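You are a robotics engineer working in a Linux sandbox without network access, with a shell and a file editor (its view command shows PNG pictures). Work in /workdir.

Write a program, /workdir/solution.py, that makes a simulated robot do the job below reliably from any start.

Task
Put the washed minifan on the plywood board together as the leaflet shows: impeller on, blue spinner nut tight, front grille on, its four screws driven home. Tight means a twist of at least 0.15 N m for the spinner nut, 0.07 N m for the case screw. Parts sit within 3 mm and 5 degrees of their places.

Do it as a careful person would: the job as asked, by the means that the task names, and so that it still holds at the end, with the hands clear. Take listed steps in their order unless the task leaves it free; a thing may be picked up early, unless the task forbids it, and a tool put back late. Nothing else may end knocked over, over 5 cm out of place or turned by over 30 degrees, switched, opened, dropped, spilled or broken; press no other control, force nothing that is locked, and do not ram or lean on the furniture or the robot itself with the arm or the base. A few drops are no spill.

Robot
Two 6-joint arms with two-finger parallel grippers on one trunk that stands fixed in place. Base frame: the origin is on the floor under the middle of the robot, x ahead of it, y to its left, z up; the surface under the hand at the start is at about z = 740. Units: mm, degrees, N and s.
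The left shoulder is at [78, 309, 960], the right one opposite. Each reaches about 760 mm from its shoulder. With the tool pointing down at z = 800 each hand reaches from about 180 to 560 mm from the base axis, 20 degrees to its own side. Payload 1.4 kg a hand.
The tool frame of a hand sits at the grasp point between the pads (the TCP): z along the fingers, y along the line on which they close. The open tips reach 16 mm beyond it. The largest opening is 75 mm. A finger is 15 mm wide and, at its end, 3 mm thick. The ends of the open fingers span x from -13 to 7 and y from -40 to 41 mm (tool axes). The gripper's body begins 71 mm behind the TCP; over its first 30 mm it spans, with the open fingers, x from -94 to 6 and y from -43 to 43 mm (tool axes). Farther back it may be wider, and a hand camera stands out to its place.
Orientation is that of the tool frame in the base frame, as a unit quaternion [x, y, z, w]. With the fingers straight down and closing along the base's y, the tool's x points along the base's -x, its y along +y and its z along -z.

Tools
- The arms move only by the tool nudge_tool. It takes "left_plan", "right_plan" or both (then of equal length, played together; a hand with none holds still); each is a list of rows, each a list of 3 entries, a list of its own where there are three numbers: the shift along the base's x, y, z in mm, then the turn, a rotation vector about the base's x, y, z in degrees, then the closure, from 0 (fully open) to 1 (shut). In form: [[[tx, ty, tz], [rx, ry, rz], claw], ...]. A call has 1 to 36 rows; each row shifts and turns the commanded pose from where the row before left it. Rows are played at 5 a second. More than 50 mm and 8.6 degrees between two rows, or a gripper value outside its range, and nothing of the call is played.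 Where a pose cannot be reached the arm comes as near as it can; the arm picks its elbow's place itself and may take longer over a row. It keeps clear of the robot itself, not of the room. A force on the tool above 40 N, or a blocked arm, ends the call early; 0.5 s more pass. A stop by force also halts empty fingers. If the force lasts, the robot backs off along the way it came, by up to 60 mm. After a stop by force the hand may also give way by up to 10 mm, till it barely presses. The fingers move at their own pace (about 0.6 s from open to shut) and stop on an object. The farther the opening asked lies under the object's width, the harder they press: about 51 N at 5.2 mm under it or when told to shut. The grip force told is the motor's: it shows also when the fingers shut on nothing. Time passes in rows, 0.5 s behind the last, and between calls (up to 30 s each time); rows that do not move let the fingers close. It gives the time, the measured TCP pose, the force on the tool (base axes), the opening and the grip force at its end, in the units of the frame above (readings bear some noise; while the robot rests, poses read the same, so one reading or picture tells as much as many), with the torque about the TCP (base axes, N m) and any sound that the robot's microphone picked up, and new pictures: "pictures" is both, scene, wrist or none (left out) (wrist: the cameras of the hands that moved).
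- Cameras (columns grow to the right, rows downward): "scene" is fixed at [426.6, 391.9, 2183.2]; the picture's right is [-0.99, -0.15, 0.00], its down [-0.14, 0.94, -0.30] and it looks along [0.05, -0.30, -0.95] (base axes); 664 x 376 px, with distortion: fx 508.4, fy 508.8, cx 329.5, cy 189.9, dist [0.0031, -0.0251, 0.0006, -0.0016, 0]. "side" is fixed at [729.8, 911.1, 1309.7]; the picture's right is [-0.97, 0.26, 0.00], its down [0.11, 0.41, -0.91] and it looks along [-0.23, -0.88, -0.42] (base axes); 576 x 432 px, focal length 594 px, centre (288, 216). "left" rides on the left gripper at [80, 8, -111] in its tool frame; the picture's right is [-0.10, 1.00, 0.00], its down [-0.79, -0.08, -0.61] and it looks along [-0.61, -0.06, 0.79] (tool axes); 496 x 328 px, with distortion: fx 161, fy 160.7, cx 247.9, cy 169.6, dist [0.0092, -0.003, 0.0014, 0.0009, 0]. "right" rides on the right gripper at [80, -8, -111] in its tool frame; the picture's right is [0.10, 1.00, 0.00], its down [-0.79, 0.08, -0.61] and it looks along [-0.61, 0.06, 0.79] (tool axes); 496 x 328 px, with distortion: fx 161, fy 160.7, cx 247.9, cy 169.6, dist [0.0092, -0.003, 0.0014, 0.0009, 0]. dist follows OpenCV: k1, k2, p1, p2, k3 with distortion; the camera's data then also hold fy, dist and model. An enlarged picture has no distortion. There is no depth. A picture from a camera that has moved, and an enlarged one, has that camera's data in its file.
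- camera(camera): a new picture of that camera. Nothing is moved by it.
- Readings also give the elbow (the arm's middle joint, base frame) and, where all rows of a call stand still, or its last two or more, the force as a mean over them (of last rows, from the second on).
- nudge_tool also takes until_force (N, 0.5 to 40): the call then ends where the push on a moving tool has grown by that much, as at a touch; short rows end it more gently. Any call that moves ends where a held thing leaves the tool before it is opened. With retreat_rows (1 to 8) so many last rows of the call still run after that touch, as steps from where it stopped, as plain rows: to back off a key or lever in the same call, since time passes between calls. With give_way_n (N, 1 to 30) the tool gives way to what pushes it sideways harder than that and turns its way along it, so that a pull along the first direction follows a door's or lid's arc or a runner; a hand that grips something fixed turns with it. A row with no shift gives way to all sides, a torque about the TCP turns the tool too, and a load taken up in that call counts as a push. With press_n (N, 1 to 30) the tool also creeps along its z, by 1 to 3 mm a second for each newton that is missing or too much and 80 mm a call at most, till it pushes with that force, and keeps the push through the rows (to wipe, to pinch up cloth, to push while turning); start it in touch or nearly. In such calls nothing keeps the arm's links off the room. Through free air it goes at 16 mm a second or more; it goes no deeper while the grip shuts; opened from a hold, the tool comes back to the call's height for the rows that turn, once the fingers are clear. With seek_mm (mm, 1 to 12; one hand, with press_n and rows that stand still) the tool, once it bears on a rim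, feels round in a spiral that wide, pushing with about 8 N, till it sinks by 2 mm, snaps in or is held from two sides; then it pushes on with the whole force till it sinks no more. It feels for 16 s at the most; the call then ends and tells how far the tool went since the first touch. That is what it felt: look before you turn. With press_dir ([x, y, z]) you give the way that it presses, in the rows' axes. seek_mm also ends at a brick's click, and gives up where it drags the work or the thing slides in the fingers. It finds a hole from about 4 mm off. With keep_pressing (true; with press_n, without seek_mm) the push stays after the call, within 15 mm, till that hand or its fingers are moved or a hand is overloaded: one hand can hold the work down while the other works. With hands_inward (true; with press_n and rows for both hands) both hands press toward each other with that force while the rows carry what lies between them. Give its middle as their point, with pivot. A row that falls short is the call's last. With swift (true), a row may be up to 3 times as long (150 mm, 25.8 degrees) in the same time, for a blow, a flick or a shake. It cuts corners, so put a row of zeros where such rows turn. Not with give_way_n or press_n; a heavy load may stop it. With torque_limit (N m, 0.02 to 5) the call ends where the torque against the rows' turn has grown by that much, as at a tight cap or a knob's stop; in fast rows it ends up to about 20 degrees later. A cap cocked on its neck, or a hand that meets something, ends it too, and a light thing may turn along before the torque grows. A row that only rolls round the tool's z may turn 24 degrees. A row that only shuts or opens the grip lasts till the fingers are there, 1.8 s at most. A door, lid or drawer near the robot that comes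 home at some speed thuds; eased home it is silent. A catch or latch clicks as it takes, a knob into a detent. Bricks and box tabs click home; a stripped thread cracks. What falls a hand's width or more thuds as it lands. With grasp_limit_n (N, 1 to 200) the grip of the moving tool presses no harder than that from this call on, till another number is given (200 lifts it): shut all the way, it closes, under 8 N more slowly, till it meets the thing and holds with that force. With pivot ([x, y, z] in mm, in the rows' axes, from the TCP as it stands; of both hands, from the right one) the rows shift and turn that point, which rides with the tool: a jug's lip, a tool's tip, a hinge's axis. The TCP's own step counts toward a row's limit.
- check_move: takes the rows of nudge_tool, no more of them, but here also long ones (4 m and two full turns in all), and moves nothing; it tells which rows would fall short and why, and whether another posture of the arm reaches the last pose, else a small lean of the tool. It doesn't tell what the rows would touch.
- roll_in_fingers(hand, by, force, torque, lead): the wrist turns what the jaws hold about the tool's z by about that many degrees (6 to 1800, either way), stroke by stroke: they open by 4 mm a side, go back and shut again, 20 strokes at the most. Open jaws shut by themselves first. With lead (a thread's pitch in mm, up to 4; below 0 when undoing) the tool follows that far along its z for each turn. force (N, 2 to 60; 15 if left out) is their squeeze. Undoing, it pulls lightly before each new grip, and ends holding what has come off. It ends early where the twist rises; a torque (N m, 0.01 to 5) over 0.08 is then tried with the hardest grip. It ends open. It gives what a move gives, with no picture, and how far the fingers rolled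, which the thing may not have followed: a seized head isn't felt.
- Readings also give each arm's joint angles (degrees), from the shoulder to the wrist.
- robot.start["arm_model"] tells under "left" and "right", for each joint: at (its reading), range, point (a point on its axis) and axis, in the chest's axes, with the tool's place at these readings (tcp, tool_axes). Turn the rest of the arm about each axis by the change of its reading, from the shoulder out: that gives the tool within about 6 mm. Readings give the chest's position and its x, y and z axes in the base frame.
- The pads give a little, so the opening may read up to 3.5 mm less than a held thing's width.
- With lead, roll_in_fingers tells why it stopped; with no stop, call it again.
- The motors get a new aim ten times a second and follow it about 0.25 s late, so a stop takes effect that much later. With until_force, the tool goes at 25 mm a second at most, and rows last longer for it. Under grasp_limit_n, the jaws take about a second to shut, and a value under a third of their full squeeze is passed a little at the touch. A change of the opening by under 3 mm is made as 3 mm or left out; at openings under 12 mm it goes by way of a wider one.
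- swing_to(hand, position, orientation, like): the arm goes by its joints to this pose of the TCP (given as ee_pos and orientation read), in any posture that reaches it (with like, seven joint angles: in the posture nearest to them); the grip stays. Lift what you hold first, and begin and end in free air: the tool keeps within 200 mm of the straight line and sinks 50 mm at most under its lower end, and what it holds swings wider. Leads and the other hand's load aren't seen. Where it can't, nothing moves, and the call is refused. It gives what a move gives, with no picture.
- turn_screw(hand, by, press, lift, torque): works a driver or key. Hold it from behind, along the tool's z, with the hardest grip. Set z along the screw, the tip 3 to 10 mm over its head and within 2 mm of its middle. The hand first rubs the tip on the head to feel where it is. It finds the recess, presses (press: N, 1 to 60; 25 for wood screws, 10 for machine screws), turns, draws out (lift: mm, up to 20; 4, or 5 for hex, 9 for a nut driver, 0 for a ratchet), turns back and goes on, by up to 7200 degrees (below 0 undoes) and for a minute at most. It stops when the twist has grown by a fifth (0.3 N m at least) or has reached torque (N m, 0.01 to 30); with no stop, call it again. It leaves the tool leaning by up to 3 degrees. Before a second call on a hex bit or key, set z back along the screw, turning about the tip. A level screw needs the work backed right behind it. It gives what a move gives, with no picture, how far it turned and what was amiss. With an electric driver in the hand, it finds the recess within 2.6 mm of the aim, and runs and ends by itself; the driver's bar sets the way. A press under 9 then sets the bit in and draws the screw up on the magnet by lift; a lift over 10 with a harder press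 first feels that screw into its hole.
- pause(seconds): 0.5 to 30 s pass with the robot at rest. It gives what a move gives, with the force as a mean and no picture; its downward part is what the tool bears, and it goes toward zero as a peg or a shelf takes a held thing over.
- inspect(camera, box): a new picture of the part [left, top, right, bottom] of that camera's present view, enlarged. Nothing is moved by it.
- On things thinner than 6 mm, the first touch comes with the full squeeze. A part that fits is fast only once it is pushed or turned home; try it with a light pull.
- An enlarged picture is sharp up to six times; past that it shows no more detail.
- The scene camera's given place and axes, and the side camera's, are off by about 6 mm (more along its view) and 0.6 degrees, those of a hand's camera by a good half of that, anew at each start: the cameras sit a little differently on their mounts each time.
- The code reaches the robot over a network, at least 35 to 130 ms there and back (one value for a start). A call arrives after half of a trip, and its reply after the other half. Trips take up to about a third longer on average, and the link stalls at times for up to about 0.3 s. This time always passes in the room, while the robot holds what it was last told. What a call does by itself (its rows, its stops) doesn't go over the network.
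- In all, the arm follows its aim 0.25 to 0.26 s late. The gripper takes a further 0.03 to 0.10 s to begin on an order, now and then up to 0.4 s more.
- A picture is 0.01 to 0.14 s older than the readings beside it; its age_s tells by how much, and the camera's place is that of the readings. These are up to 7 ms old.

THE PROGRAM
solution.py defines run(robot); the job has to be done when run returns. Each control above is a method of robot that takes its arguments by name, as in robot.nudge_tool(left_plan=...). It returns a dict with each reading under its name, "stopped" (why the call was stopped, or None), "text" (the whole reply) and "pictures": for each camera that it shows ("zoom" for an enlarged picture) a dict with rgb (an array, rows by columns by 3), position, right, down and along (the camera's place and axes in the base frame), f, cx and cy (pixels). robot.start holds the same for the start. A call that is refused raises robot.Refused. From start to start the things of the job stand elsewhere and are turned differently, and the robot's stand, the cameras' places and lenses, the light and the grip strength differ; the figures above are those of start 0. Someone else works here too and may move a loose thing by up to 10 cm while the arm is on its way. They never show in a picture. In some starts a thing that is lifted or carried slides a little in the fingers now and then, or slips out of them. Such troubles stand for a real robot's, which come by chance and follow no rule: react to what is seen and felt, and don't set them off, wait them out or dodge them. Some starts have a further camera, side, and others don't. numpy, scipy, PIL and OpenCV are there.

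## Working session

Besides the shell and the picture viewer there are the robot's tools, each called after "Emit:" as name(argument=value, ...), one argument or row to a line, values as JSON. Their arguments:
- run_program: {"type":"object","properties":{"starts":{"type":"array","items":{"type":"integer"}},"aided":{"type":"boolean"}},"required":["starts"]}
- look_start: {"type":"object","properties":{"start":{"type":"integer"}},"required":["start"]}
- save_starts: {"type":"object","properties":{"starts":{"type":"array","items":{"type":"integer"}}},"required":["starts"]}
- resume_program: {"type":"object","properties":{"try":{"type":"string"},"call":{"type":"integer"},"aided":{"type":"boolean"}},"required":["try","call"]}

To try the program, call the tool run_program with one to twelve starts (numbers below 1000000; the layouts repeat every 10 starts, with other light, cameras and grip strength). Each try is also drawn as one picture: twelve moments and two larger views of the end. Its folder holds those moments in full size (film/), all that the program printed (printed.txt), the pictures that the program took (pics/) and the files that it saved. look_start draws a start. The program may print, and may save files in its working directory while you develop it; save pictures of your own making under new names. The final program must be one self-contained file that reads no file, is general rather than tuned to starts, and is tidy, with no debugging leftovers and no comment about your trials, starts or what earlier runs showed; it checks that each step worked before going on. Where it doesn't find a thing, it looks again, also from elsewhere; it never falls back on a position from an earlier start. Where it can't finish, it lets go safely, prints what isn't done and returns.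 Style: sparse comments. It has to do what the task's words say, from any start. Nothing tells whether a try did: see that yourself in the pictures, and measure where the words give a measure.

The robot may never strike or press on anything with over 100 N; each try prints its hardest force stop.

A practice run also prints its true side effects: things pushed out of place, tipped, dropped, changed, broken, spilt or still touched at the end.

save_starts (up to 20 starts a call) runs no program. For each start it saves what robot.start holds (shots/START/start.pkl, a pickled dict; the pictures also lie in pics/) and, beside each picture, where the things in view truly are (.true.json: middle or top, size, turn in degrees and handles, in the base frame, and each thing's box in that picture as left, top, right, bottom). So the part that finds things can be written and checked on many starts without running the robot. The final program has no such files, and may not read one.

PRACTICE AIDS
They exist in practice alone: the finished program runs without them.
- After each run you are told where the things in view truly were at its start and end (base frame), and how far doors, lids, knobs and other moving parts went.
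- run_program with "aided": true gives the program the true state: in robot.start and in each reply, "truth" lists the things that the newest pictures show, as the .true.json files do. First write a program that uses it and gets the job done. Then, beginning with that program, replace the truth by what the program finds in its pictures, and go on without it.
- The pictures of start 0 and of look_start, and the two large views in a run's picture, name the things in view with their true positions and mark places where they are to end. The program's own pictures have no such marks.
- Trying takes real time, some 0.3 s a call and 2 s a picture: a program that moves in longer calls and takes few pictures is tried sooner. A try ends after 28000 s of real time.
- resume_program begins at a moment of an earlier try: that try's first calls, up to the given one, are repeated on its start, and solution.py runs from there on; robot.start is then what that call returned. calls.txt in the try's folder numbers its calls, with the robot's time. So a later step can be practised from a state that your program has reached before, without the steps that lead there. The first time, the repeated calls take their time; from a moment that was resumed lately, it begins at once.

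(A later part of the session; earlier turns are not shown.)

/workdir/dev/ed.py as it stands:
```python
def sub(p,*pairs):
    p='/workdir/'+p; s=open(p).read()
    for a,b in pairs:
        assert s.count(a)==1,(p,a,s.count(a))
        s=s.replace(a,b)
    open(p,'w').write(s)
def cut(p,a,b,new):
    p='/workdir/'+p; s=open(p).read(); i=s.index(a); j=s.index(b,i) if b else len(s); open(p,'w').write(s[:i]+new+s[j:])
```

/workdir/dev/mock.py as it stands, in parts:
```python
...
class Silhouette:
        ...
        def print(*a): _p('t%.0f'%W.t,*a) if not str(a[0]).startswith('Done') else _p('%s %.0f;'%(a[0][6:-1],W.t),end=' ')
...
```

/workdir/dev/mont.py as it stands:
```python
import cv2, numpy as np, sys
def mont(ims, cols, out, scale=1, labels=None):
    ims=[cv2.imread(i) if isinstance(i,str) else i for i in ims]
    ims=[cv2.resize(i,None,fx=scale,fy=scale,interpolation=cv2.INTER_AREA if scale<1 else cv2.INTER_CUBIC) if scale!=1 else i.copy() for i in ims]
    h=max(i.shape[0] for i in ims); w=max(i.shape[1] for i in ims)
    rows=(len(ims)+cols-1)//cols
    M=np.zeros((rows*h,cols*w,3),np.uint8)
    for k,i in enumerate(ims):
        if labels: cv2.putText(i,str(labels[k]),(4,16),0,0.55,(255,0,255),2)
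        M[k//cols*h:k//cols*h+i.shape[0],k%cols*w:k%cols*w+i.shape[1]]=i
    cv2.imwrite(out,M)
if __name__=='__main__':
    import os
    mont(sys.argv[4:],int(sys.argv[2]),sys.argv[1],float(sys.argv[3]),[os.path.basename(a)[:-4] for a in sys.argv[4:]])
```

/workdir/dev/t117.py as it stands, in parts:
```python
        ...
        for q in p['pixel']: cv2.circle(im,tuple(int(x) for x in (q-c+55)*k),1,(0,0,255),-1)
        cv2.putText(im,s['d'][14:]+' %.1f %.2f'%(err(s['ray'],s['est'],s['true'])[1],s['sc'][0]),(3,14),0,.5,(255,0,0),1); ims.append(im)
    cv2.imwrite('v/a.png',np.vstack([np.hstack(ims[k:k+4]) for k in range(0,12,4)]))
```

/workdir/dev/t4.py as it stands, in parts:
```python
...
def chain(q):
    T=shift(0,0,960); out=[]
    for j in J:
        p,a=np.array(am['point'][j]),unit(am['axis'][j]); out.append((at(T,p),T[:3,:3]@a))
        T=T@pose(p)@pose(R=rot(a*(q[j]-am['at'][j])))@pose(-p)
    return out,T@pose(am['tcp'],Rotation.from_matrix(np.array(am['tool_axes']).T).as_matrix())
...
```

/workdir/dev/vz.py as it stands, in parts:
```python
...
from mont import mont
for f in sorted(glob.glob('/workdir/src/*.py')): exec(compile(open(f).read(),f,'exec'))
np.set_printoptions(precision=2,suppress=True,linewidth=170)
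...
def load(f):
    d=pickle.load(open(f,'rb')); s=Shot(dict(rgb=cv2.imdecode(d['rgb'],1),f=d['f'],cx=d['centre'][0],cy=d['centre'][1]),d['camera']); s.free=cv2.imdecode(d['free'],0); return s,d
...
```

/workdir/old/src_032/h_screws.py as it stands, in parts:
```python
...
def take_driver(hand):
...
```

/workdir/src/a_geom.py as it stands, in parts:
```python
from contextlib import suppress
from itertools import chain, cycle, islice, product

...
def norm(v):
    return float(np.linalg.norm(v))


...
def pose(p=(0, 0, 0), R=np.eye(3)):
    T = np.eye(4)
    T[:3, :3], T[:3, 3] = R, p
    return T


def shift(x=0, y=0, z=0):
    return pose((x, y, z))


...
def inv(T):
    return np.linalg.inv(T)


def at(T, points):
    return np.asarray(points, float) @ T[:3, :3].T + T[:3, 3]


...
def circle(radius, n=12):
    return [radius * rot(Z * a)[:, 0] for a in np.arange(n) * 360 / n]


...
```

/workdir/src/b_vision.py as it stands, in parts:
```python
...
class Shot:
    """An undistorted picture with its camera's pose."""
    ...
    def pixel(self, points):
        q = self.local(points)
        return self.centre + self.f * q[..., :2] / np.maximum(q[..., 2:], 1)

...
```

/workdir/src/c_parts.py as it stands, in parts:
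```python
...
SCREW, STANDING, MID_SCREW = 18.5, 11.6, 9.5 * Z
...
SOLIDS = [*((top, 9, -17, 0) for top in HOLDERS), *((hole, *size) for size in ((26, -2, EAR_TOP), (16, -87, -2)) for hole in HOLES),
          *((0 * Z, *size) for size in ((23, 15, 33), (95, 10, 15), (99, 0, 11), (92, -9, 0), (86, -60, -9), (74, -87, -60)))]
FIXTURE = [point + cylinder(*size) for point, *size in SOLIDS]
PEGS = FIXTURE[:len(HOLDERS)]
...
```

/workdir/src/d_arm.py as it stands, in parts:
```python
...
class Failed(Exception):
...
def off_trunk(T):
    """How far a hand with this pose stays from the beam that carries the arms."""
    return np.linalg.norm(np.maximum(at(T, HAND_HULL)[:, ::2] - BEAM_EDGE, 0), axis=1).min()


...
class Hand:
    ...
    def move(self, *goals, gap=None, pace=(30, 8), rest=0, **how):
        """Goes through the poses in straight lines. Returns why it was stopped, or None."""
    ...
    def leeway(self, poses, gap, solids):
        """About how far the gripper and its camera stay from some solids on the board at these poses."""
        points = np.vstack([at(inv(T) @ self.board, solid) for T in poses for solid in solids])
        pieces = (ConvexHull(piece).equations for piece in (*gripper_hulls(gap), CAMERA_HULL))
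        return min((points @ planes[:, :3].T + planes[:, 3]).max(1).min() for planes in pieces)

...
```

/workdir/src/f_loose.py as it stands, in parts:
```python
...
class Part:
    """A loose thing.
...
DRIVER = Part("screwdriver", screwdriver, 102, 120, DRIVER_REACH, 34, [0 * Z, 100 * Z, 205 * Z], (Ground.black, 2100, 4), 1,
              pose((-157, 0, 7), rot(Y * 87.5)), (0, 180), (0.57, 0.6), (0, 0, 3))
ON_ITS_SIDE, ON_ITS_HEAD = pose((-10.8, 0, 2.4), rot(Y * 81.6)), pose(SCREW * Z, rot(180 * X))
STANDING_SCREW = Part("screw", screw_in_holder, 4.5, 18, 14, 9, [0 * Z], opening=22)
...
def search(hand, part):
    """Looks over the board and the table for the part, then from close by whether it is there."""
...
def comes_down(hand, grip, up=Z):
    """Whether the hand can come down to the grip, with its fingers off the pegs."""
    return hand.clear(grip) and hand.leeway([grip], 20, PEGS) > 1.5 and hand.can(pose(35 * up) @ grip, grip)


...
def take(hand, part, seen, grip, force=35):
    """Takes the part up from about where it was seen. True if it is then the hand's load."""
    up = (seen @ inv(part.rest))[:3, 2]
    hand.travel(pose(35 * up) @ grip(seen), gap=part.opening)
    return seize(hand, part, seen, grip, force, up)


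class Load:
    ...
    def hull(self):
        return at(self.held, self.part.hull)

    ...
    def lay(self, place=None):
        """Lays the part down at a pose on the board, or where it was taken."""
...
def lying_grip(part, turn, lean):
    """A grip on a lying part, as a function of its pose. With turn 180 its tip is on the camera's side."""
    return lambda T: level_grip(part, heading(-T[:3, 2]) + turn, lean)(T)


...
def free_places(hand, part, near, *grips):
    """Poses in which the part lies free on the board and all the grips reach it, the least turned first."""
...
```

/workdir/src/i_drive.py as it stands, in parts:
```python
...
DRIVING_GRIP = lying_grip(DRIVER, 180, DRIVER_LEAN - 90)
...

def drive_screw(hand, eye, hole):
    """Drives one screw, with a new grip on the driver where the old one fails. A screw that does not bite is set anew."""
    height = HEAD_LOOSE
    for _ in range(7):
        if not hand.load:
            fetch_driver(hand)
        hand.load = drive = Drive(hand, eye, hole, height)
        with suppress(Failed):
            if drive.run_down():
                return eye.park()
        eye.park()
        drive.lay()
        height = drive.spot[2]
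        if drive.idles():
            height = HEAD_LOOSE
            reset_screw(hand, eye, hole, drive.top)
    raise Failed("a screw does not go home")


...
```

```bash
cd /workdir; diff <(cat old/src_039/i_drive.py) src/i_drive.py | head -60; grep -h "^>> drive_screw " runs/039*/log.txt | awk '{print $3}' | tr '\n' ' '; echo; awk '/^>> drive_screw /{n++} n==1' runs/039_start45/log.txt | grep -E "^>> (sight_tip|correct|land|aim|strokes)|hover t| lift t|strokes t" | cut -c1-150 | sed -n 20,75p
```

```text
139a140,152
> def move_driver(hand, seen, places):
>     """Moves the screwdriver to the first of the places to which a grip leads, or to one where it can be taken either way round."""
>     crosswise = free_places(hand, DRIVER, inv(hand.board) @ seen, lying_grip(DRIVER, 0, 0), lying_grip(DRIVER, 180, 0))
>     grips = [lying_grip(DRIVER, turn, lean) for lean in (0, 20, -10, 35, -20, 45) for turn in (0, 180)]
>     grips = sorted((grip for grip in grips if comes_down(hand, grip(seen))), key=lambda grip: off_trunk(grip(seen)) < 30)
>     for place in chain(places, crosswise) if grips else ():
>         for grip in (grip for grip in grips if comes_down(hand, grip(hand.board @ place))):
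>             if take(hand, DRIVER, seen, grip):
>                 hand.load.lay(place)
>             return
>     raise Failed("the screwdriver lies out of reach")
> 
> 
141,142c154,161
<     if not any(take_lying(hand, DRIVER, search(hand, DRIVER), DRIVING_GRIP) for _ in range(6)):
<         raise Failed("the screwdriver could not be picked up")
---
>     """Takes the screwdriver firmly by the grip for driving, after laying it handier for that if need be."""
>     for _ in range(6):
>         seen = search(hand, DRIVER)
>         if hand.room(DRIVING_GRIP(seen)) <= 5 or not comes_down(hand, DRIVING_GRIP(seen)):
>             move_driver(hand, seen, free_places(hand, DRIVER, inv(hand.board) @ seen, DRIVING_GRIP))
>         elif take(hand, DRIVER, seen, DRIVING_GRIP, 200):
>             return
>     raise Failed("the screwdriver could not be picked up")
179c198
<         move_lying(hand, DRIVER, seen, [home])
---
>         move_driver(hand, seen, [home])
t954 t1424 t1811 t2179 t986 t1312 t1629 t1933 t956 t1296 t1616 t1911 t991 t1638 t1967 t2320 t962 t1649 t1984 t2325 t1034 t1438 t1780 t2110 t1038 t1662 t2008 t2311 t939 t1252 t1559 t1854 t928 t1333 t1638 t1954 t970 t1442 t1758 t2123 t932 t1633 t1922 t2230 
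>> sight_tip (array([-1.18,  0.74,  0.01]), array([ 0.86,  0.25, -1.32])) [([623.0, -87.0, 846.0], 72.0, 0)]
>> correct 0.90 [ 0.6  -0.52  5.66] [141.75   0.37  80.64] [-0.87 -0.04 -0.49]
>> land t1034 [ 7.07  1.5  -7.08] 7.2 -0.05
#730 lift t1041.1 r at [-74.15  70.83 181.68] err [0.64 0.03 0.43] [0.03 0.11 0.  ] F [ 2.1 -0.9 -0.3] M [0.02, 0.04, 0.0] gap 31.5 47.8  
>> sight_tip (array([-1.26,  0.7 ,  0.05]), array([ 0.73,  1.45, -0.19])) [([623.0, -87.0, 845.0], -18.0, 0)]
>> correct 0.41 [0.09 0.37 4.98] [141.86   0.09  80.36] [-0.87 -0.04 -0.49]
>> land t1043 [ 4.19  0.55 -4.97] 6.8 0.02
#733 lift t1044.5 r at [-74.71  69.82 190.15] err [-0.11  0.6   1.51] [ 0.13 -0.57  0.28] F [-5.1 -0.6 -2.5] M [-0.01, -0.03, -0.03] gap 31.5 47.7  
>> strokes t1044 False
>> sight_tip (array([-0.59, -0.55, -0.16]), array([-3.8 , -0.93,  1.23])) [([623.0, -87.0, 845.0], -19.0, 0)]
>> sight_tip (array([-1.54,  0.91,  0.01]), array([-2.07,  1.31,  0.61])) [([623.0, -87.0, 845.0], -19.0, 0)]
>> correct 3.98 [-5.51 -0.82 15.07] [138.71  -0.02  82.79] [-0.86 -0.01 -0.51]
>> aim t1044 [-76.1  76.1] top 13.45 spot 13.77 [-5.51 -0.82 15.07] tilt 2.5 [138.71  -0.02  82.79] [([623.0, -87.0, 845.0], -19.0, 0)]
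#742 strokes t1056.9 r at [-75.85  74.22 178.54] err [ 0.28  0.39 -1.25] [ 0.02  0.07 -0.09] F [2.6 0.1 1.4] M [-0.04, 0.01, 0.02] gap 31.5 47.6  
>> sight_tip (array([-1.47,  0.99, -0.07]), array([ 0.67, -0.09, -1.48])) [([623.0, -87.0, 845.0], -19.0, 0)]
>> correct 1.16 [-0.6  -1.29  3.08] [138.55   0.97  83.37] [-0.86 -0.01 -0.51]
#744 hover t1058.9 r at [-75.23  75.09 179.86] err [ 0.13  0.36 -0.11] [-0.06  0.21 -0.11] F [3.5 0.5 2. ] M [-0.1, 0.06, -0.03] gap 31.5 47.8  
>> sight_tip (array([-1.47,  0.82, -0.04]), array([ 0.69,  0.45, -2.01])) [([623.0, -87.0, 845.0], -19.0, 0)]
>> correct 1.51 [-0.16 -1.91  4.19] [138.17   2.04  84.36] [-0.86 -0.01 -0.51]
#746 hover t1061.0 r at [-74.26  76.65 180.08] err [-0.16 -0.07 -0.09] [-0.11  0.24 -0.29] F [5.5 0.  1.1] M [0.0, 0.02, -0.02] gap 31.5 47.9  
>> sight_tip (array([-1.49,  0.83, -0.02]), array([ 1.5 ,  1.51, -1.85])) [([623.0, -87.0, 845.0], -19.0, 0)]
>> correct 0.86 [ 0.93 -1.12  4.28] [138.09   2.82  84.73] [-0.86 -0.01 -0.51]
#748 hover t1063.0 r at [-73.55  77.91 178.64] err [-0.49 -0.89 -1.71] [-0.08  0.38 -0.21] F [2.7 0.8 0.4] M [-0.04, 0.0, 0.01] gap 31.5 47.6  
>> sight_tip (array([-1.53,  0.76,  0.08]), array([ 1.75,  2.45, -2.27])) [([623.0, -87.0, 845.0], -19.0, 0)]
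>> correct 0.91 [ 1.54 -1.1   2.73] [137.89   3.52  85.29] [-0.86 -0.01 -0.51]
#750 hover t1065.0 r at [-73.72  78.32 180.33] err [ 0.02 -0.11 -0.13] [-0.01  0.35 -0.02] F [ 3.8 -0.1  0.7] M [-0.13, 0.05, 0.0] gap 31.5 47.8  
#751 strokes t1066.1 r at [-74.01  78.7  189.99] err [ 0.67 -0.15  2.12] [ 0.08 -0.08  0.02] F [5.3 0.4 0.9] M [0.01, -0.01, -0.02] gap 31.5 48.0  
>> strokes t1066 False
>> sight_tip (array([-0.74, -0.63, -0.24]), array([ 6.33,  2.73, -3.31])) [([623.0, -87.0, 845.0], -19.0, 0)]
>> sight_tip None [([623.0, -87.0, 845.0], -19.0, 0)]
>> sight_tip None [([623.0, -87.0, 845.0], -19.0, 0)]
>> sight_tip (array([-1.59,  0.45, -5.42]), array([4.64, 6.37, 1.04])) [([623.0, -87.0, 845.0], -19.0, 0)]
>> correct 7.15 [ 4.62  5.37 12.62] [142.39   0.45  80.64] [-0.86 -0.03 -0.5 ]
>> aim t1066 [-76.1  76.1] top 10.47 spot 13.77 [ 4.62  5.37 12.62] tilt 1.0 [142.39   0.45  80.64] [([623.0, -87.0, 845.0], -19.0, 0)]
#768 strokes t1086.6 r at [-76.35  70.54 179.76] err [-1.03  0.13 -2.16] [0.07 0.01 0.42] F [3.  1.1 0.2] M [-0.02, 0.01, 0.01] gap 31.4 47.6  
>> sight_tip None [([623.0, -87.0, 845.0], -19.0, 0)]
>> sight_tip (array([-0.03,  0.03, -0.51]), array([ 0.14,  0.19, -0.01])) [([623.0, -87.0, 845.0], -19.0, 0)]
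>> correct 0.10 [ 0.29 -0.89  2.42] [142.43   0.42  80.55] [-0.86 -0.03 -0.5 ]
>> land t1092 [ 5.66  0.7  -6.35] 7.3 0.03
#778 lift t1099.2 r at [-76.47  71.65 180.4 ] err [ 0.08 -0.57 -1.28] [-0.14  0.15 -0.2 ] F [ 3.4 -0.7  0.2] M [-0.04, 0.01, -0.01] gap 31.4 47.8  
>> sight_tip (array([-0.2 ,  0.08, -0.49]), array([ 0.25,  0.03, -0.25])) [([623.0, -87.0, 845.0], -108.0, 0)]
>> correct 0.18 [1.05 0.33 3.22] [142.45   0.6   80.56] [-0.86 -0.03 -0.5 ]
>> land t1101 [ 4.46  1.53 -5.67] 9.9 0.02
#784 lift t1108.8 r at [-77.4   71.26 181.73] err [0.08 0.39 0.27] [ 0.05 -0.03 -0.29] F [4.  0.5 0. ] M [0.01, -0.03, -0.02] gap 31.4 47.3  
>> sight_tip (array([-0.24,  0.02, -0.47]), array([-1.67,  0.82, -0.3 ])) [([623.0, -87.0, 845.0], 162.0, 0)]
>> correct 1.87 [-2.49 -0.12  4.73] [141.57   0.01  82.09] [-0.86 -0.03 -0.5 ]
#786 hover t1110.8 r at [-75.16  71.64 183.81] err [0.6  0.02 2.34] [-0.19 -0.39  0.23] F [-2.9 -0.6 -2.6] M [0.01, 0.03, -0.02] gap 31.4 47.7  
>> sight_tip (array([-0.24, -0.01, -0.42]), array([ 3.12,  0.92, -0.35])) [([623.0, -87.0, 845.0], 162.0, 0)]
>> correct 2.36 [1.79 1.55 6.85] [142.68   0.66  80.12] [-0.86 -0.03 -0.5 ]
#788 hover t1112.8 r at [-77.03  71.14 180.61] err [-0.27 -0.17 -0.92] [-0.11  0.04  0.12] F [1.9 1.3 0.4] M [-0.02, 0.02, -0.01] gap 31.4 47.9  
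>> sight_tip (array([-0.2 , -0.04, -0.48]), array([-0.15, -0.4 , -0.29])) [([623.0, -87.0, 845.0], 162.0, 0)]
>> correct 0.42 [ 0.43 -0.34  3.57] [142.56   0.93  80.42] [-0.86 -0.03 -0.5 ]
>> land t1115 [ 5.18  0.23 -6.55] 5.4 -0.03
#794 lift t1122.7 r at [-76.93  71.25 181.  ] err [-0.5   0.03 -0.39] [ 0.18  0.29 -0.07] F [3.9 0.8 0.9] M [0.01, 0.01, -0.03] gap 31.4 47.5  
>> sight_tip (array([-0.1 ,  0.  , -0.53]), array([-1.58,  1.1 , -0.1 ])) [([623.0, -87.0, 845.0], 72.0, 0)]
>> correct 1.76 [-1.28 -1.11  4.15] [141.75   0.14  81.75] [-0.86 -0.03 -0.5 ]
```

```bash
cd /workdir; ls runs/039_start45 | grep -c driver_tip; cat dev/w.py; cat > dev/t134.py <<'E'
import glob,re,numpy as np
np.set_printoptions(precision=2,suppress=True,linewidth=170)
V=lambda s:np.array([float(x) for x in s.replace(',',' ').split()])
def parse(f):
    out=[];k=0;tips=[];head=None;pend=[]
    for l in open(f):
        m=re.match(r'\s+(f\d+_driver_tip) score ([\d.]+)',l)
        if m: tips.append((m[1],float(m[2])))
        m=re.match(r'\s+(f\d+_head_on_ear) score ([\d.]+)',l)
        if m: head=(m[1],float(m[2]))
        if l.startswith('>> drive_screw '): k+=1
        if l.startswith('>> sight_tip'):
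            m=re.findall(r'array\(\[([^\]]*)\]',l)
            e=dict(run=f[:-8],hole=k,tip=tips[-1],ntip=len(tips),head=head,top=V(m[0]) if m else None,res=V(m[1]) if m else None,kind='hover'); tips=[]; out.append(e); pend.append(e)
        if l.startswith('>> correct') and pend:
            last=pend; pend=[]
            for e in last: e['corr']=float(l.split()[2])
        if l.startswith('>> aim'):
            for e in last: e['kind']='aim'
    return out
if __name__=='__main__':
  for f in sorted(glob.glob('runs/039*/log.txt')):
    E=parse(f); s=''
    for k in range(4):
        H=[e for e in E if e['hole']==k and e['kind']=='hover']; G=[e for e in H if e['res'] is not None]
        if G: s+='| n%3d none%2d res %.1f big%2d sc %.2f hd %.2f '%(len(H),len(H)-len(G),np.median([np.linalg.norm(e['res'][:2]) for e in G]),sum(e.get('corr',0)>1.2 for e in G),np.median([e['tip'][1] for e in H]),np.median([e['head'][1] for e in H]))
    print(f[14:16],s)
E
python3 dev/t134.py
```

```text
254
import sys,re
# w.py RUN from to [names]  -> watch lines
f=f'/workdir/runs/{sys.argv[1]}/log.txt'; a,b=sys.argv[2:4]; names=sys.argv[4].split(',') if len(sys.argv)>4 else None; on=a=='-'; n=0
for l in open(f):
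    m=re.match(r'#(\d+)',l)
    if m: n=int(m[1])
    w=l.split()
    if on and (l.startswith('>>') and (not names or w[1] in names) or m and 'stopped' in l and 'torque' not in l or names and re.sub(r'f\d+_','f_',w[0]) in names):
        l=re.sub(r'(\d\.\d)\d+',r'\1',l) if not l.startswith('  ') else l
        print(n,re.sub(r'\.0\b','',re.sub(r'\[ +','[',re.sub(r' +',' ',l.rstrip())))[:330].replace('>> ',''))
    if l.startswith('>> '+a): on=True
    if l.startswith('>> '+b): break
13 | n 33 none 0 res 0.7 big 2 sc 0.70 hd 0.68 | n 43 none 1 res 1.2 big12 sc 0.66 hd 0.67 | n 32 none 0 res 1.3 big 9 sc 0.71 hd 0.69 | n 38 none 0 res 1.0 big 4 sc 0.68 hd 0.68 
2/ Traceback (most recent call last):
  File "/workdir/dev/t134.py", line 23, in <module>
    E=parse(f); s=''
  File "/workdir/dev/t134.py", line 19, in parse
    for e in last: e['kind']='aim'
             ^^^^
UnboundLocalError: cannot access local variable 'last' where it is not associated with a value
```

```bash
cd /workdir; sed -i 's/head=None;pend=\[\]/head=None;pend=[];last=[]/' dev/t134.py; python3 dev/t134.py; cat dev/pv.py
```

```text
13 | n 33 none 0 res 0.7 big 2 sc 0.70 hd 0.68 | n 43 none 1 res 1.2 big12 sc 0.66 hd 0.67 | n 32 none 0 res 1.3 big 9 sc 0.71 hd 0.69 | n 38 none 0 res 1.0 big 4 sc 0.68 hd 0.68 
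2/ 
22 | n 33 none 0 res 0.9 big 2 sc 0.76 hd 0.68 | n 37 none 0 res 0.7 big 6 sc 0.71 hd 0.65 | n 37 none 0 res 0.9 big 5 sc 0.72 hd 0.63 | n 28 none 0 res 1.1 big 1 sc 0.78 hd 0.70 
41 | n 35 none 0 res 0.8 big 5 sc 0.68 hd 0.66 | n 39 none 2 res 0.8 big 3 sc 0.65 hd 0.69 | n 34 none 0 res 0.7 big 3 sc 0.72 hd 0.69 | n 26 none 0 res 0.7 big 1 sc 0.70 hd 0.69 
45 | n 35 none 0 res 1.0 big 7 sc 0.72 hd 0.66 | n 83 none 1 res 2.2 big35 sc 0.65 hd 0.67 | n 36 none 0 res 0.8 big 2 sc 0.69 hd 0.65 | n 33 none 0 res 0.8 big 2 sc 0.69 hd 0.57 
51 | n 38 none 0 res 1.4 big 6 sc 0.72 hd 0.69 | n 56 none 0 res 2.4 big20 sc 0.65 hd 0.72 | n 38 none 0 res 0.5 big 1 sc 0.70 hd 0.75 | n 31 none 0 res 0.9 big 1 sc 0.68 hd 0.74 
60 | n 34 none 0 res 0.7 big 0 sc 0.66 hd 0.64 | n 40 none 0 res 0.7 big 2 sc 0.60 hd 0.67 | n 38 none 0 res 0.7 big 2 sc 0.67 hd 0.61 | n 33 none 0 res 0.7 big 1 sc 0.63 hd 0.66 
64 | n 42 none 0 res 1.1 big10 sc 0.69 hd 0.68 | n 79 none 0 res 1.5 big23 sc 0.67 hd 0.71 | n 41 none 0 res 0.7 big 4 sc 0.73 hd 0.73 | n 29 none 0 res 0.8 big 1 sc 0.67 hd 0.73 
66 | n 32 none 0 res 1.1 big 5 sc 0.68 hd 0.64 | n 34 none 0 res 0.9 big 2 sc 0.69 hd 0.70 | n 36 none 0 res 0.6 big 2 sc 0.72 hd 0.66 | n 26 none 0 res 1.4 big 0 sc 0.77 hd 0.66 
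67 | n 32 none 0 res 1.0 big 1 sc 0.75 hd 0.66 | n 49 none 0 res 1.0 big11 sc 0.66 hd 0.68 | n 34 none 0 res 0.8 big 1 sc 0.74 hd 0.67 | n 32 none 0 res 1.2 big 1 sc 0.73 hd 0.66 
68 | n 33 none 0 res 1.1 big 5 sc 0.70 hd 0.70 | n 49 none 0 res 1.5 big16 sc 0.66 hd 0.74 | n 33 none 0 res 1.0 big 5 sc 0.73 hd 0.73 | n 39 none 0 res 1.2 big 6 sc 0.65 hd 0.73 
69 | n 36 none 0 res 0.5 big 1 sc 0.74 hd 0.68 | n 69 none 3 res 2.2 big35 sc 0.59 hd 0.66 | n 28 none 0 res 1.2 big 4 sc 0.70 hd 0.65 | n 29 none 0 res 1.0 big 0 sc 0.67 hd 0.66 
exec(open('/workdir/dev/vz.py').read())
cols,s=int(sys.argv[1]),float(sys.argv[2]); mont([picture(f,s,dots=not os.environ.get('RAW')) for f in sys.argv[3:]],cols,'/workdir/v/a.png')
```

```bash
cd /workdir; cat dev/vz.py; cat > dev/t135.py <<'E'
import sys,pickle
exec(open('/workdir/dev/t134.py').read().split("if __name__")[0])
for f in sorted(glob.glob('/workdir/src/*.py')): exec(open(f).read())
rows=[]
for n,skip in ((45,22),(51,8),(64,14),(69,8)):
    E=[e for e in parse(f'runs/039_start{n}/log.txt') if e['hole']==1 and e['kind']=='hover' and e['res'] is not None][skip:skip+12]
    ims=[]
    for e in E:
        d=pickle.load(open(e['run']+'/'+e['tip'][0]+'.pkl','rb')); h=pickle.load(open(e['run']+'/'+e['head'][0]+'.pkl','rb'))
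        im=cv2.imdecode(d['rgb'],1)[...,::-1].copy(); s=Shot(dict(rgb=im,f=d['f'],cx=d['centre'][0],cy=d['centre'][1]),d['camera'])
        k=2; im=cv2.resize(im,None,fx=k,fy=k,interpolation=cv2.INTER_CUBIC)
        for p in d['pixel']: cv2.circle(im,tuple(np.round((p+.5)*k-.5).astype(int).tolist()),0,(255,0,255),-1)
        c=(s.pixel(at(h['pose'],(SCREW+40)*Z))+.5)*k
        im=cv2.getRectSubPix(im,(110,300),(float(round(c[0])+.5),float(round(c[1])+.5)))[::-1,::-1].copy(); cv2.putText(im,'%.1f %.2f'%(e.get('corr',0),e['tip'][1]),(3,14),0,.45,(0,0,255),1); ims.append(im)
    print(n,[np.round(e['res'][:2],1).tolist() for e in E])
    rows.append(np.hstack(ims))
cv2.imwrite('v/a.png',np.vstack(rows))
E
python3 dev/t135.py
```

```text
import sys,json,pickle,glob,os,time
sys.path.insert(0,'/workdir/dev')
from mont import mont
for f in sorted(glob.glob('/workdir/src/*.py')): exec(compile(open(f).read(),f,'exec'))
np.set_printoptions(precision=2,suppress=True,linewidth=170)
def overlay(shot,items,s=1.5,gamma=1):
    im=np.ascontiguousarray((255*(shot.rgb[...,::-1]/255)**gamma).astype(np.uint8)); im[shot.free==0]//=2
    im=cv2.resize(im,None,fx=s,fy=s,interpolation=cv2.INTER_CUBIC)
    for (model,T),col in zip(items,[(255,0,255),(255,255,0),(0,0,255)]):
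        for u,v in (Edges(shot,model,T).pixel+.5)*s-.5: cv2.circle(im,(int(u*16),int(v*16)),14,col,-1,cv2.LINE_AA,4)
    return im
def marks(shot,model,T,s=3,gamma=1,crop=None,tone=None):
    im=np.ascontiguousarray((255*(shot.rgb[...,::-1]/255)**gamma).astype(np.uint8))
    if tone: im=cv2.cvtColor(cv2.normalize(shot.tone(tone),None,0,255,cv2.NORM_MINMAX).astype(np.uint8),cv2.COLOR_GRAY2BGR)
    im[shot.free==0]//=2
    im=cv2.resize(im,None,fx=s,fy=s,interpolation=cv2.INTER_CUBIC); e=Edges(shot,model,T)
    if len(e.points)<1: return im
    a,f,g=e.nearest(shot,2)
    for (u,v),k,w in zip((e.pixel+.5)*s-.5,f,a): cv2.circle(im,(int(u*16),int(v*16)),20,(0,0,255) if not k else (0,200,0) if abs(w)<.8 else (255,0,255),-1,cv2.LINE_AA,4)
    if crop is not None:
        lo=np.maximum((e.pixel.min(0)-crop)*s,0).astype(int); hi=((e.pixel.max(0)+crop)*s).astype(int); im=im[lo[1]:hi[1],lo[0]:hi[0]]
    return np.ascontiguousarray(im)
def diagnose(items,model,reach=2.5):
    """items: (shot,T). per call site in the model: share found, median offset px and mm"""
    import inspect, collections
    acc=collections.defaultdict(list)
    for shot,T in items:
        o=Outline(at(inv(T),shot.camera[:3,3])); sites=[]; add=o.add
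        def spy(*a,**k):
            f=sys._getframe(1)
            while 'b_vision' in f.f_code.co_filename: f=f.f_back
            sites.append((f.f_code.co_filename,f.f_lineno)); add(*a,**k)
        o.add=spy; model(o)
        for site,part in zip(sites,o.parts):
            if len(part[0])==0: continue
            e=Edges(shot,lambda q:q.parts.append(part),T)
            if len(e.points)==0: continue
            a,f,g=e.nearest(shot,reach); d=shot.local(at(T,e.points))[:,2]/shot.f
            acc[site]+=list(zip(a,f,g,a*d))
    import linecache
    for site,v in sorted(acc.items()):
        v=np.array(v); k=v[:,1]>0
        if k.any(): print('%4d found %.2f px %5.2f mm %5.2f mad %.2f con %.2f |'%(len(v),k.mean(),np.median(v[k,0]),np.median(v[k,3]),np.median(abs(v[k,0]-np.median(v[k,0]))),np.median(v[k,2])),linecache.getline(*site).strip()[:80])
def load(f):
    d=pickle.load(open(f,'rb')); s=Shot(dict(rgb=cv2.imdecode(d['rgb'],1),f=d['f'],cx=d['centre'][0],cy=d['centre'][1]),d['camera']); s.free=cv2.imdecode(d['free'],0); return s,d
def picture(f,s=1,gamma=.8,dots=True):
    shot,d=load(f); im=np.ascontiguousarray((255*(shot.rgb[...,::-1]/255)**gamma).astype(np.uint8))
    im=cv2.resize(im,None,fx=s,fy=s,interpolation=cv2.INTER_CUBIC if s>=1 else cv2.INTER_AREA)
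    if dots:
        for u,v in (d.get('pixel',np.zeros((0,2)))+.5)*s-.5: cv2.circle(im,(int(u*16),int(v*16)),12,(255,0,255),-1,cv2.LINE_AA,4)
    cv2.putText(im,f.split('start')[-1][:-4]+' %.2f'%d.get('score',0),(4,14),0,.45,(255,255,0),1,cv2.LINE_AA)
    return im
def hand_from(meta, fan=None):
    h=Hand.__new__(Hand); h.side=meta['side']; h.base=meta['base']; h.joints=meta['joints']; h.bias=meta['bias']; h.mount=meta['mount']; h.board=meta['board']; h.gap=meta['gap']; h.aim=meta['aim']
    h.fan=fan or grille; h.load=None; h.homes={}; h.can=lambda *g: min(map(h.room,g))>=2
    return h
45 [[-1.7, 1.3], [-0.4, 0.6], [-0.1, -0.1], [-0.4, -0.0], [-0.4, -0.7], [1.0, 0.5], [-1.5, 1.4], [1.2, 2.2], [1.0, 2.0], [-0.6, 2.4], [1.3, 2.2], [1.0, 2.2]]
51 [[-0.9, 0.8], [0.4, -0.2], [3.5, 8.0], [1.8, 0.9], [0.8, 0.5], [0.6, 0.9], [-0.7, 3.0], [2.3, -0.8], [0.1, 0.5], [0.3, 1.5], [0.3, 3.8], [0.3, 1.6]]
64 [[4.8, 3.2], [-1.1, -2.4], [1.0, -1.1], [-0.1, 0.9], [0.3, 1.1], [0.2, -0.7], [0.1, 1.1], [0.0, -0.5], [1.7, 0.0], [0.2, 0.2], [-4.8, -1.3], [-2.3, -2.1]]
69 [[-0.4, -0.6], [1.0, -1.6], [-0.2, -0.6], [3.0, 3.7], [1.1, -1.0], [3.7, 2.4], [-0.1, -0.2], [0.1, -0.6], [1.1, 0.2], [1.6, -0.4], [-8.2, 3.3], [-0.6, 1.4]]
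```

View /workdir/v/a.png

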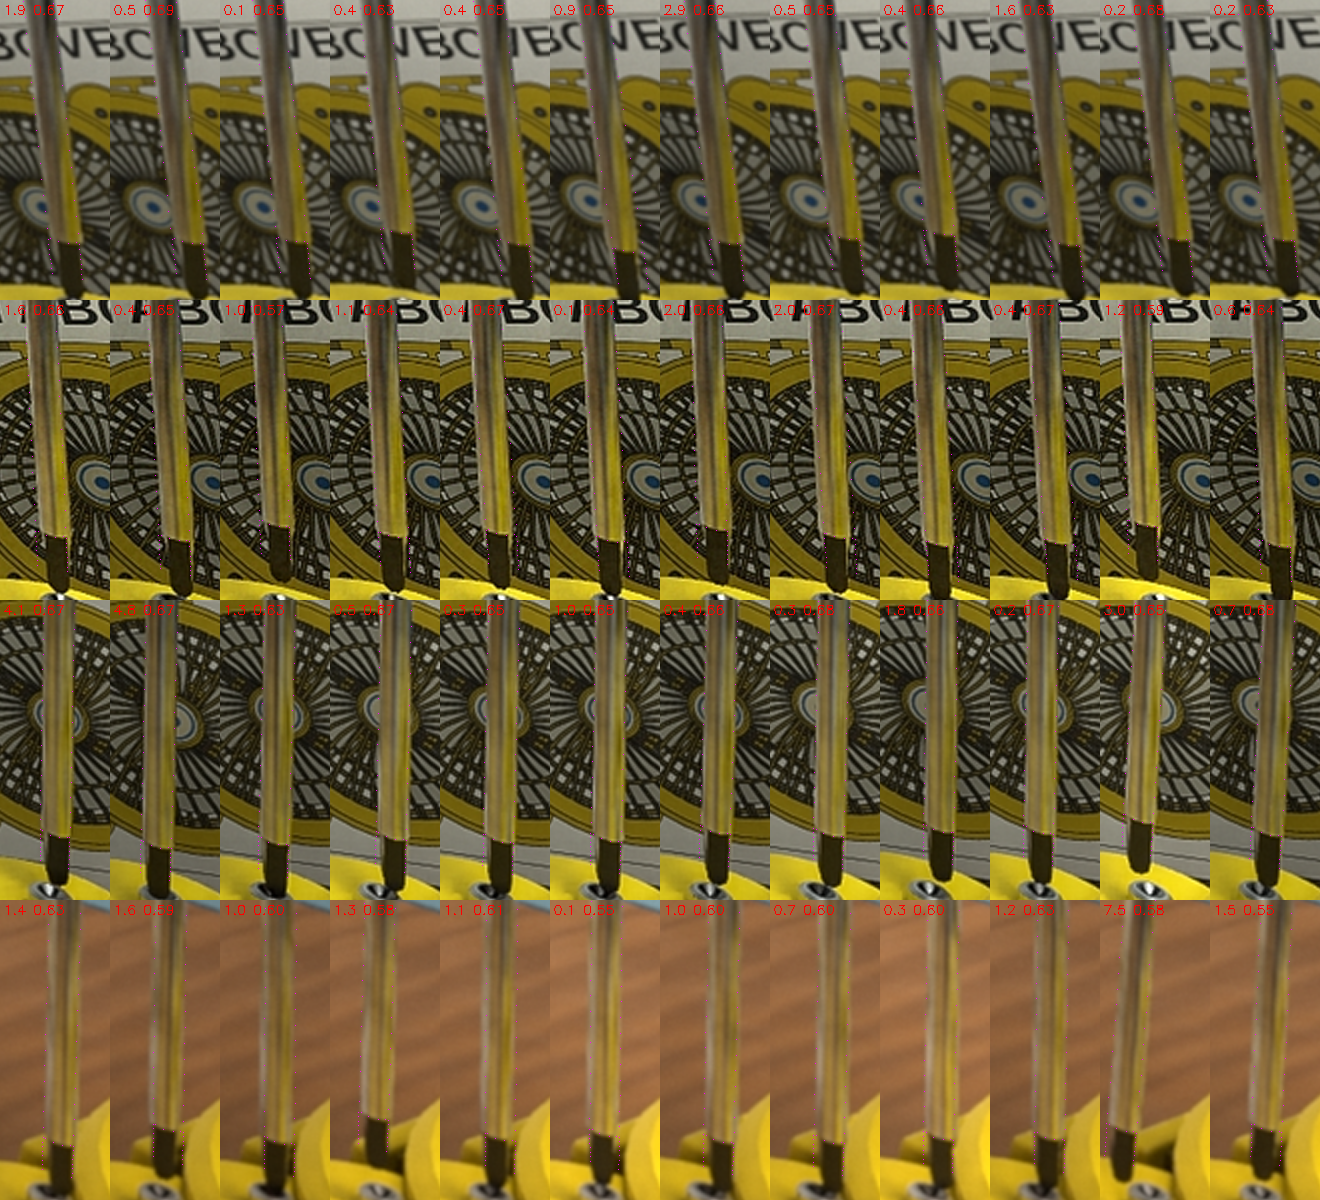

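```bash
cd /workdir; grep -h "^>> search.*screwdriver" runs/038_start51/log.txt runs/039_start51/log.txt runs/039_start22/log.txt runs/037_start22/log.txt | cut -c1-200; python3 - <<'E'
exec(open('dev/ed.py').read())
cut('src/i_drive.py','def move_driver','def drive_screw(','''def take_driver(hand, part, seen, grip):
    """Takes the screwdriver up, and draws it out level if it has fallen under the fan's rim or ears."""
    points, ways = at(inv(hand.board) @ seen, np.linspace(0 * Z, DRIVER.hull[-1], 21)), [0 * Z]
    room = lambda way: min(np.hypot(*(points + way - point).T[:2]).min() - radius for point, radius, *_ in SOLIDS[len(PEGS):])
    while room(ways[-1]) < 25 and len(ways) < 12:
        ways.append(max(ways[-1] + circle(10), key=room))
    if not take(hand, part, seen, grip, 200):
        return False
    hand.move(*(pose(hand.board[:3, :3] @ way) @ hand.pose for way in ways[1:]), pace=(5, 4))
    return True


def gets_at(hand, part, grip):
    return hand.leeway([grip, shift(z=35) @ grip], part.opening, FIXTURE[len(PEGS):]) > 0 and comes_down(hand, grip)


def move_driver(hand, seen, places):
    """Moves the screwdriver to the first of the places to which a grip leads, or to one where it can be taken either way round."""
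    crosswise = free_places(hand, DRIVER, inv(hand.board) @ seen, lying_grip(DRIVER, 0, 0), lying_grip(DRIVER, 180, 0))
    for part, choice in zip((DRIVER, *DRIVER_BY_SHAFT), tee(chain(places, crosswise), 3)):
        grips = [lying_grip(part, turn, lean) for lean in (0, 20, -10, 35, -20, 45) for turn in (0, 180)]
        grips = sorted((grip for grip in grips if gets_at(hand, part, grip(seen))), key=lambda grip: off_trunk(grip(seen)) < 30)
        for place in choice if grips else ():
            for grip in (grip for grip in grips if comes_down(hand, grip(hand.board @ place))):
                if take_driver(hand, part, seen, grip):
                    hand.load.lay(place)
                return
    raise Failed("the screwdriver lies out of reach")


def fetch_driver(hand):
    """Takes the screwdriver firmly by the grip for driving, after laying it handier for that if need be."""
    for _ in range(8):
        seen = search(hand, DRIVER)
        if hand.room(DRIVING_GRIP(seen)) <= 5 or not gets_at(hand, DRIVER, DRIVING_GRIP(seen)):
            move_driver(hand, seen, free_places(hand, DRIVER, inv(hand.board) @ seen, DRIVING_GRIP))
        elif take_driver(hand, DRIVER, seen, DRIVING_GRIP):
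            return
    raise Failed("the screwdriver could not be picked up")


''')
sub('src/a_geom.py',('islice, product','islice, product, tee'))
sub('src/f_loose.py',('''ON_ITS_SIDE, ON_ITS_HEAD =''','''DRIVER_BY_SHAFT = [Part("screwdriver", screwdriver, 102, 120, grip, 6, DRIVER.hull, rest=DRIVER.rest, pad=(0, 0, 10), opening=24)
                   for grip in (60, 22)]
ON_ITS_SIDE, ON_ITS_HEAD ='''))
E
sed -n 64,112p dev/mock.py; sed -n 40,103p src/a_geom.py | grep -n -A4 "def circle"
```

```text
>> search t571 screwdriver [ 280.75 -302.8   760.99] on board [328.18   2.51 -80.02] 136.34154350908236 [('cross scr', [([280.0, -302.0, 769.0], -43.0, 0)])]
>> search t601 screwdriver [ 327.56 -268.96  761.36] on board [271.43  13.25 -79.61] 136.14838130970048 [('cross scr', [([325.0, -269.0, 769.0], -43.0, 0)])]
>> search t1113 screwdriver [ 329.51 -271.65  759.45] on board [272.04  16.52 -81.5 ] 137.25367545667027 [('cross scr', [([325.0, -273.0, 769.0], -43.0, 22)])]
>> search t1141 screwdriver [ 363.13 -222.55  760.37] on board [213.27   7.18 -80.62] 123.88996623916107 [('cross scr', [([357.0, -227.0, 766.0], -59.0, 101)])]
>> search t1166 screwdriver [ 360.23 -217.89  762.4 ] on board [211.88   1.86 -78.61] 124.70988383949265 [('cross scr', [([355.0, -220.0, 766.0], -56.0, 148)])]
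>> search t1548 screwdriver [ 363.91 -219.98  760.68] on board [210.87   5.97 -80.31] 125.1303510470191 [('cross scr', [([359.0, -223.0, 764.0], -56.0, 148)])]
>> search t1983 screwdriver [ 366.   -218.93  760.64] on board [208.67   6.77 -80.35] 126.22689897232031 [('cross scr', [([360.0, -221.0, 764.0], -55.0, 151)])]
>> search t2397 screwdriver [ 368.68 -216.72  759.94] on board [205.22   7.21 -81.05] 128.88637305253795 [('cross scr', [([363.0, -220.0, 764.0], -52.0, 148)])]
>> search t2428 screwdriver [ 374.75 -212.18  761.76] on board [197.76   8.48 -79.22] 135.03008439850316 [('cross scr', [([373.0, -211.0, 764.0], -42.0, 127)])]
>> search t2494 screwdriver [ 374.34 -213.02  761.09] on board [198.65   8.76 -79.88] 134.57051573375156 [('cross scr', [([373.0, -213.0, 765.0], -43.0, 128)])]
>> search t2533 screwdriver [ 373.11 -209.53  761.08] on board [196.96   5.47 -79.92] 135.29991318280346 [('cross scr', [([372.0, -210.0, 765.0], -42.0, 129)])]
>> search t2562 screwdriver [ 284.62 -298.99  760.25] on board [322.76   2.7  -80.77] 130.9795033020838 [('cross scr', [([283.0, -297.0, 762.0], -48.0, 157)])]
>> search t2616 screwdriver [ 376.67 -240.17  759.54] on board [321.36  12.14 -81.53] 126.24452579182928 [('cross scr', [([374.0, -239.0, 762.0], -52.0, 157)])]
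>> search t578 screwdriver [ 280.26 -301.6   760.57] on board [329.06   1.79 -80.17] 136.13635463711188 [('cross scr', [([280.0, -301.0, 769.0], -43.0, 0)])]
>> search t611 screwdriver [ 327.43 -271.02  760.83] on board [274.36  14.79 -79.9 ] 135.43551703559498 [('cross scr', [([327.0, -271.0, 769.0], -44.0, 0)])]
>> search t1052 screwdriver [ 367.38 -229.81  759.79] on board [216.97  15.21 -80.98] 124.40063079263625 [('cross scr', [([368.0, -230.0, 767.0], -52.0, 79)])]
>> search t1295 screwdriver [ 367.72 -230.87  759.9 ] on board [217.5   16.19 -80.86] 122.5174046705614 [('cross scr', [([368.0, -231.0, 767.0], -54.0, 79)])]
>> search t1320 screwdriver [ 363.34 -234.73  760.22] on board [223.32  15.69 -80.54] 121.31343516585774 [('cross scr', [([365.0, -235.0, 767.0], -55.0, 79)])]
>> search t1350 screwdriver [ 360.64 -225.49  760.34] on board [218.5    7.36 -80.45] 120.58113850757421 [('cross scr', [([361.0, -227.0, 770.0], -56.0, 31)])]
>> search t1386 screwdriver [ 355.54 -227.86  760.75] on board [223.74   5.31 -80.05] 116.35756743073011 [('cross scr', [([356.0, -229.0, 770.0], -60.0, 38)])]
>> search t1416 screwdriver [ 351.37 -230.36  761.92] on board [228.42   4.01 -78.88] 113.06549603374462 [('cross scr', [([352.0, -231.0, 771.0], -64.0, 38)])]
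>> search t2348 screwdriver [ 359.07 -231.12  760.18] on board [223.65  10.11 -80.6 ] 117.29261035614383 [('cross scr', [([359.0, -233.0, 770.0], -60.0, 30)])]
>> search t2362 screwdriver [ 359.06 -231.01  760.04] on board [223.58  10.03 -80.74] 117.2632702312783 [('cross scr', [([359.0, -233.0, 770.0], -60.0, 30)])]
>> search t2397 screwdriver [ 272.68 -311.95  759.92] on board [341.78   3.47 -80.81] 137.50262621888606 [('cross scr', [([272.0, -313.0, 769.0], -43.0, 22)])]
>> search t2454 screwdriver [ 359.8  -250.76  759.29] on board [341.43   5.75 -81.72] 132.91257982116753 [('cross scr', [([357.0, -252.0, 769.0], -47.0, 22)])]
>> search t595 screwdriver [ 509.36 -339.24  757.68] on board [326.5    1.6  -82.21] -171.12384772795508 [('cross scr', [([506.0, -339.0, 769.0], 9.0, 0)])]
>> search t628 screwdriver [ 544.59 -285.85  760.37] on board [278.35  43.71 -79.5 ] -111.37130772374827 [('cross scr', [([543.0, -284.0, 769.0], 68.0, 0)])]
>> search t657 screwdriver [ 484.21 -244.79  761.21] on board [229.51 -10.57 -79.07] -111.01667185839331 [('cross scr', [([485.0, -243.0, 762.0], 67.0, 173)])]
>> search t1960 screwdriver [ 485.1  -242.12  760.74] on board [226.98  -9.33 -79.55] -111.86138157746143 [('cross scr', [([485.0, -241.0, 762.0], 67.0, 173)])]
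>> search t1994 screwdriver [ 508.93 -338.52  757.86] on board [325.73   1.27 -82.03] -172.89626345106274 [('cross scr', [([505.0, -337.0, 762.0], 6.0, 173)])]
>> search t2028 screwdriver [ 628.73 -236.39  758.73] on board [321.49   3.96 -80.91] -165.99319985817834 [('cross scr', [([624.0, -239.0, 762.0], 13.0, 173)])]
>> search t595 screwdriver [ 524.59 -327.84  760.74] on board [326.15  -1.64 -79.19] -169.34101311162198 [('cross scr', [([525.0, -327.0, 769.0], 10.0, 0)])]
>> search t622 screwdriver [ 559.71 -274.62  760.87] on board [279.2   41.53 -79.01] -110.32407736002266 [('cross scr', [([559.0, -273.0, 769.0], 69.0, 0)])]
>> search t684 screwdriver [ 560.21 -271.96  760.5 ] on board [276.66  42.44 -79.39] -110.68816389448753 [('cross scr', [([559.0, -271.0, 769.0], 68.0, 0)])]
>> search t708 screwdriver [ 553.37 -282.07  763.15] on board [285.54  34.07 -76.75] -112.99101716441923 [('cross scr', [([555.0, -281.0, 769.0], 65.0, 22)])]
>> search t737 screwdriver [ 526.03 -324.51  760.79] on board [323.08   0.32 -79.14] -170.21542000134295 [('cross scr', [([527.0, -324.0, 769.0], 9.0, 0)])]
>> search t816 screwdriver [ 621.39 -224.47  760.7 ] on board [321.78   0.49 -79.06] -165.43173131861184 [('cross scr', [([622.0, -225.0, 769.0], 14.0, 0)])]
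    def nudge_tool(w,swift=False,torque_limit=None,grasp_limit_n=None,**k):
        (name,rows),=k.items(); s=name[:-5]; json.dumps(rows,allow_nan=False); assert 1<=len(rows)<=36
        for a,b,c in rows:
            if norm(a)>50*(1+2*swift) or norm(b)>8.6*(1+2*swift) or not 0<=c<=1: traceback.print_stack(limit=5); raise Refused('row %s'%[a,b,c])
        w.t+=.5; tw0=w.twist[s]
        for a,b,c in rows:
            w.t+=.2; old=w.T[s]; cmd=getattr(w,'cmd'+s,old); cmd=pose(cmd[:3,3]+a,rot(b)@cmd[:3,:3]); why=w.short(s,cmd)
            if why:
                print('   !! short',s,why,[f.name for f in traceback.extract_stack()[-7:-2]]); setattr(w,'cmd'+s,old); return w.reply(text='out of reach')
            setattr(w,'cmd'+s,cmd); w.T[s]=cmd; t=w.held[s]
            o='left' if s=='right' else 'right'; d=np.linalg.norm(at(cmd,np.vstack([HAND_HULL,[0,0,15]]))[:,None]-at(w.T[o],np.vstack([HAND_HULL,[0,0,15]])),axis=2).min()
            if d<50: print('   !! hands near',int(d),[f.name for f in traceback.extract_stack()[-7:-2]])
            if t=='peg': w.board=w.board@drawn((cmd[:3,3]-old[:3,3])@w.board[:3,:3]*(X+Y))
            elif t:
                p=at(inv(w.board),w.where(t)[:3,3]); floor=-1e3; sc=None
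                if t is w.dr:
                    for x in w.screws:
                        if norm((x.T[:3,3]-p)[:2])<(8 if getattr(w,'inrec',0) else 3): sc=x; floor=x.T[2,3]+SCREW-1.5
                elif t in w.screws:
                    if np.linalg.norm((HOLES-p)[:,:2],axis=1).min()<8: floor=HEAD_LOOSE-SCREW+8*w.caught
                elif norm(p[:2])<8: floor={w.imp:IMPELLER_SEAT+39*w.caught,w.nut:max(NUT_START-t.turns,NUT_SEAT)+4*w.caught,w.gr:5*w.caught}[t]
                touch=p[2]<floor; w.inrec=touch
                if touch: w.T[s]=shift(z=floor-p[2])@cmd
                if touch and sc: w.T[s]=pose(w.board[:3,:3]@((sc.T[:3,3]-p)*(X+Y)))@w.T[s]
                if p[2]>floor+6: w.caught=w.rng.random()<w.catch and t.on!='fan'
                x=sc if sc else t if t is w.nut else None; w.twist[s]=0
                if touch and x:
                    x.turns-=b[2]/360; full=5.5 if x is w.nut else 4.3/.7; w.twist[s]=min(max(x.turns-full,0)*360*.01,.5)
                    if sc: sc.T[2,3]=max(HEAD_LOOSE-.7*x.turns,HEAD_HOME)-SCREW
                    if torque_limit and w.twist[s]-tw0>torque_limit: setattr(w,'cmd'+s,w.T[s]); return w.reply('torque')
                if not touch and t.fall is not None and norm(a)>4 and p[2]>-70:
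                    t.fall-=1
                    if t.fall<0: w.drop(s,True); w.gap[s]=0; return w.reply('what it held has left the tool')
            want=75*(1-c)
            if t:
                if want>w.gap[s]+1: w.drop(s,t!='peg' and 'dtravel' in sys._getframe(1).f_code.co_name); w.gap[s]=want
            else:
                if want<w.gap[s]-1:
                    q=at(inv(cmd)@w.board,PEG-6*Z)
                    if norm(q-(0,0,10))<10 and want<17: w.held[s]='peg'; want=17
                    for x in w.things:
                        q=at(inv(cmd)@w.where(x),x.part.grip)
                        if not x.hand and abs(q[1])<5 and norm(q-(0,0,10))<12 and want<x.part.width<w.gap[s]:
                            x.T=inv(cmd)@w.where(x); x.hand=s; w.held[s]=x; want=x.part.width-1.5; w.caught=False
                            x.fall=w.rng.integers(2,25) if w.rng.random()<w.slip and x.on!='fan' else None
                            if x.on!='fan': w.say('grasped',x.part.name,q)
                w.gap[s]=want
        return w.reply()
    def inspect(w,camera,box):
52:def circle(radius, n=12):
53-    return [radius * rot(Z * a)[:, 0] for a in np.arange(n) * 360 / n]
54-
55-
56-def cylinder(radius, z0, z1):
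```

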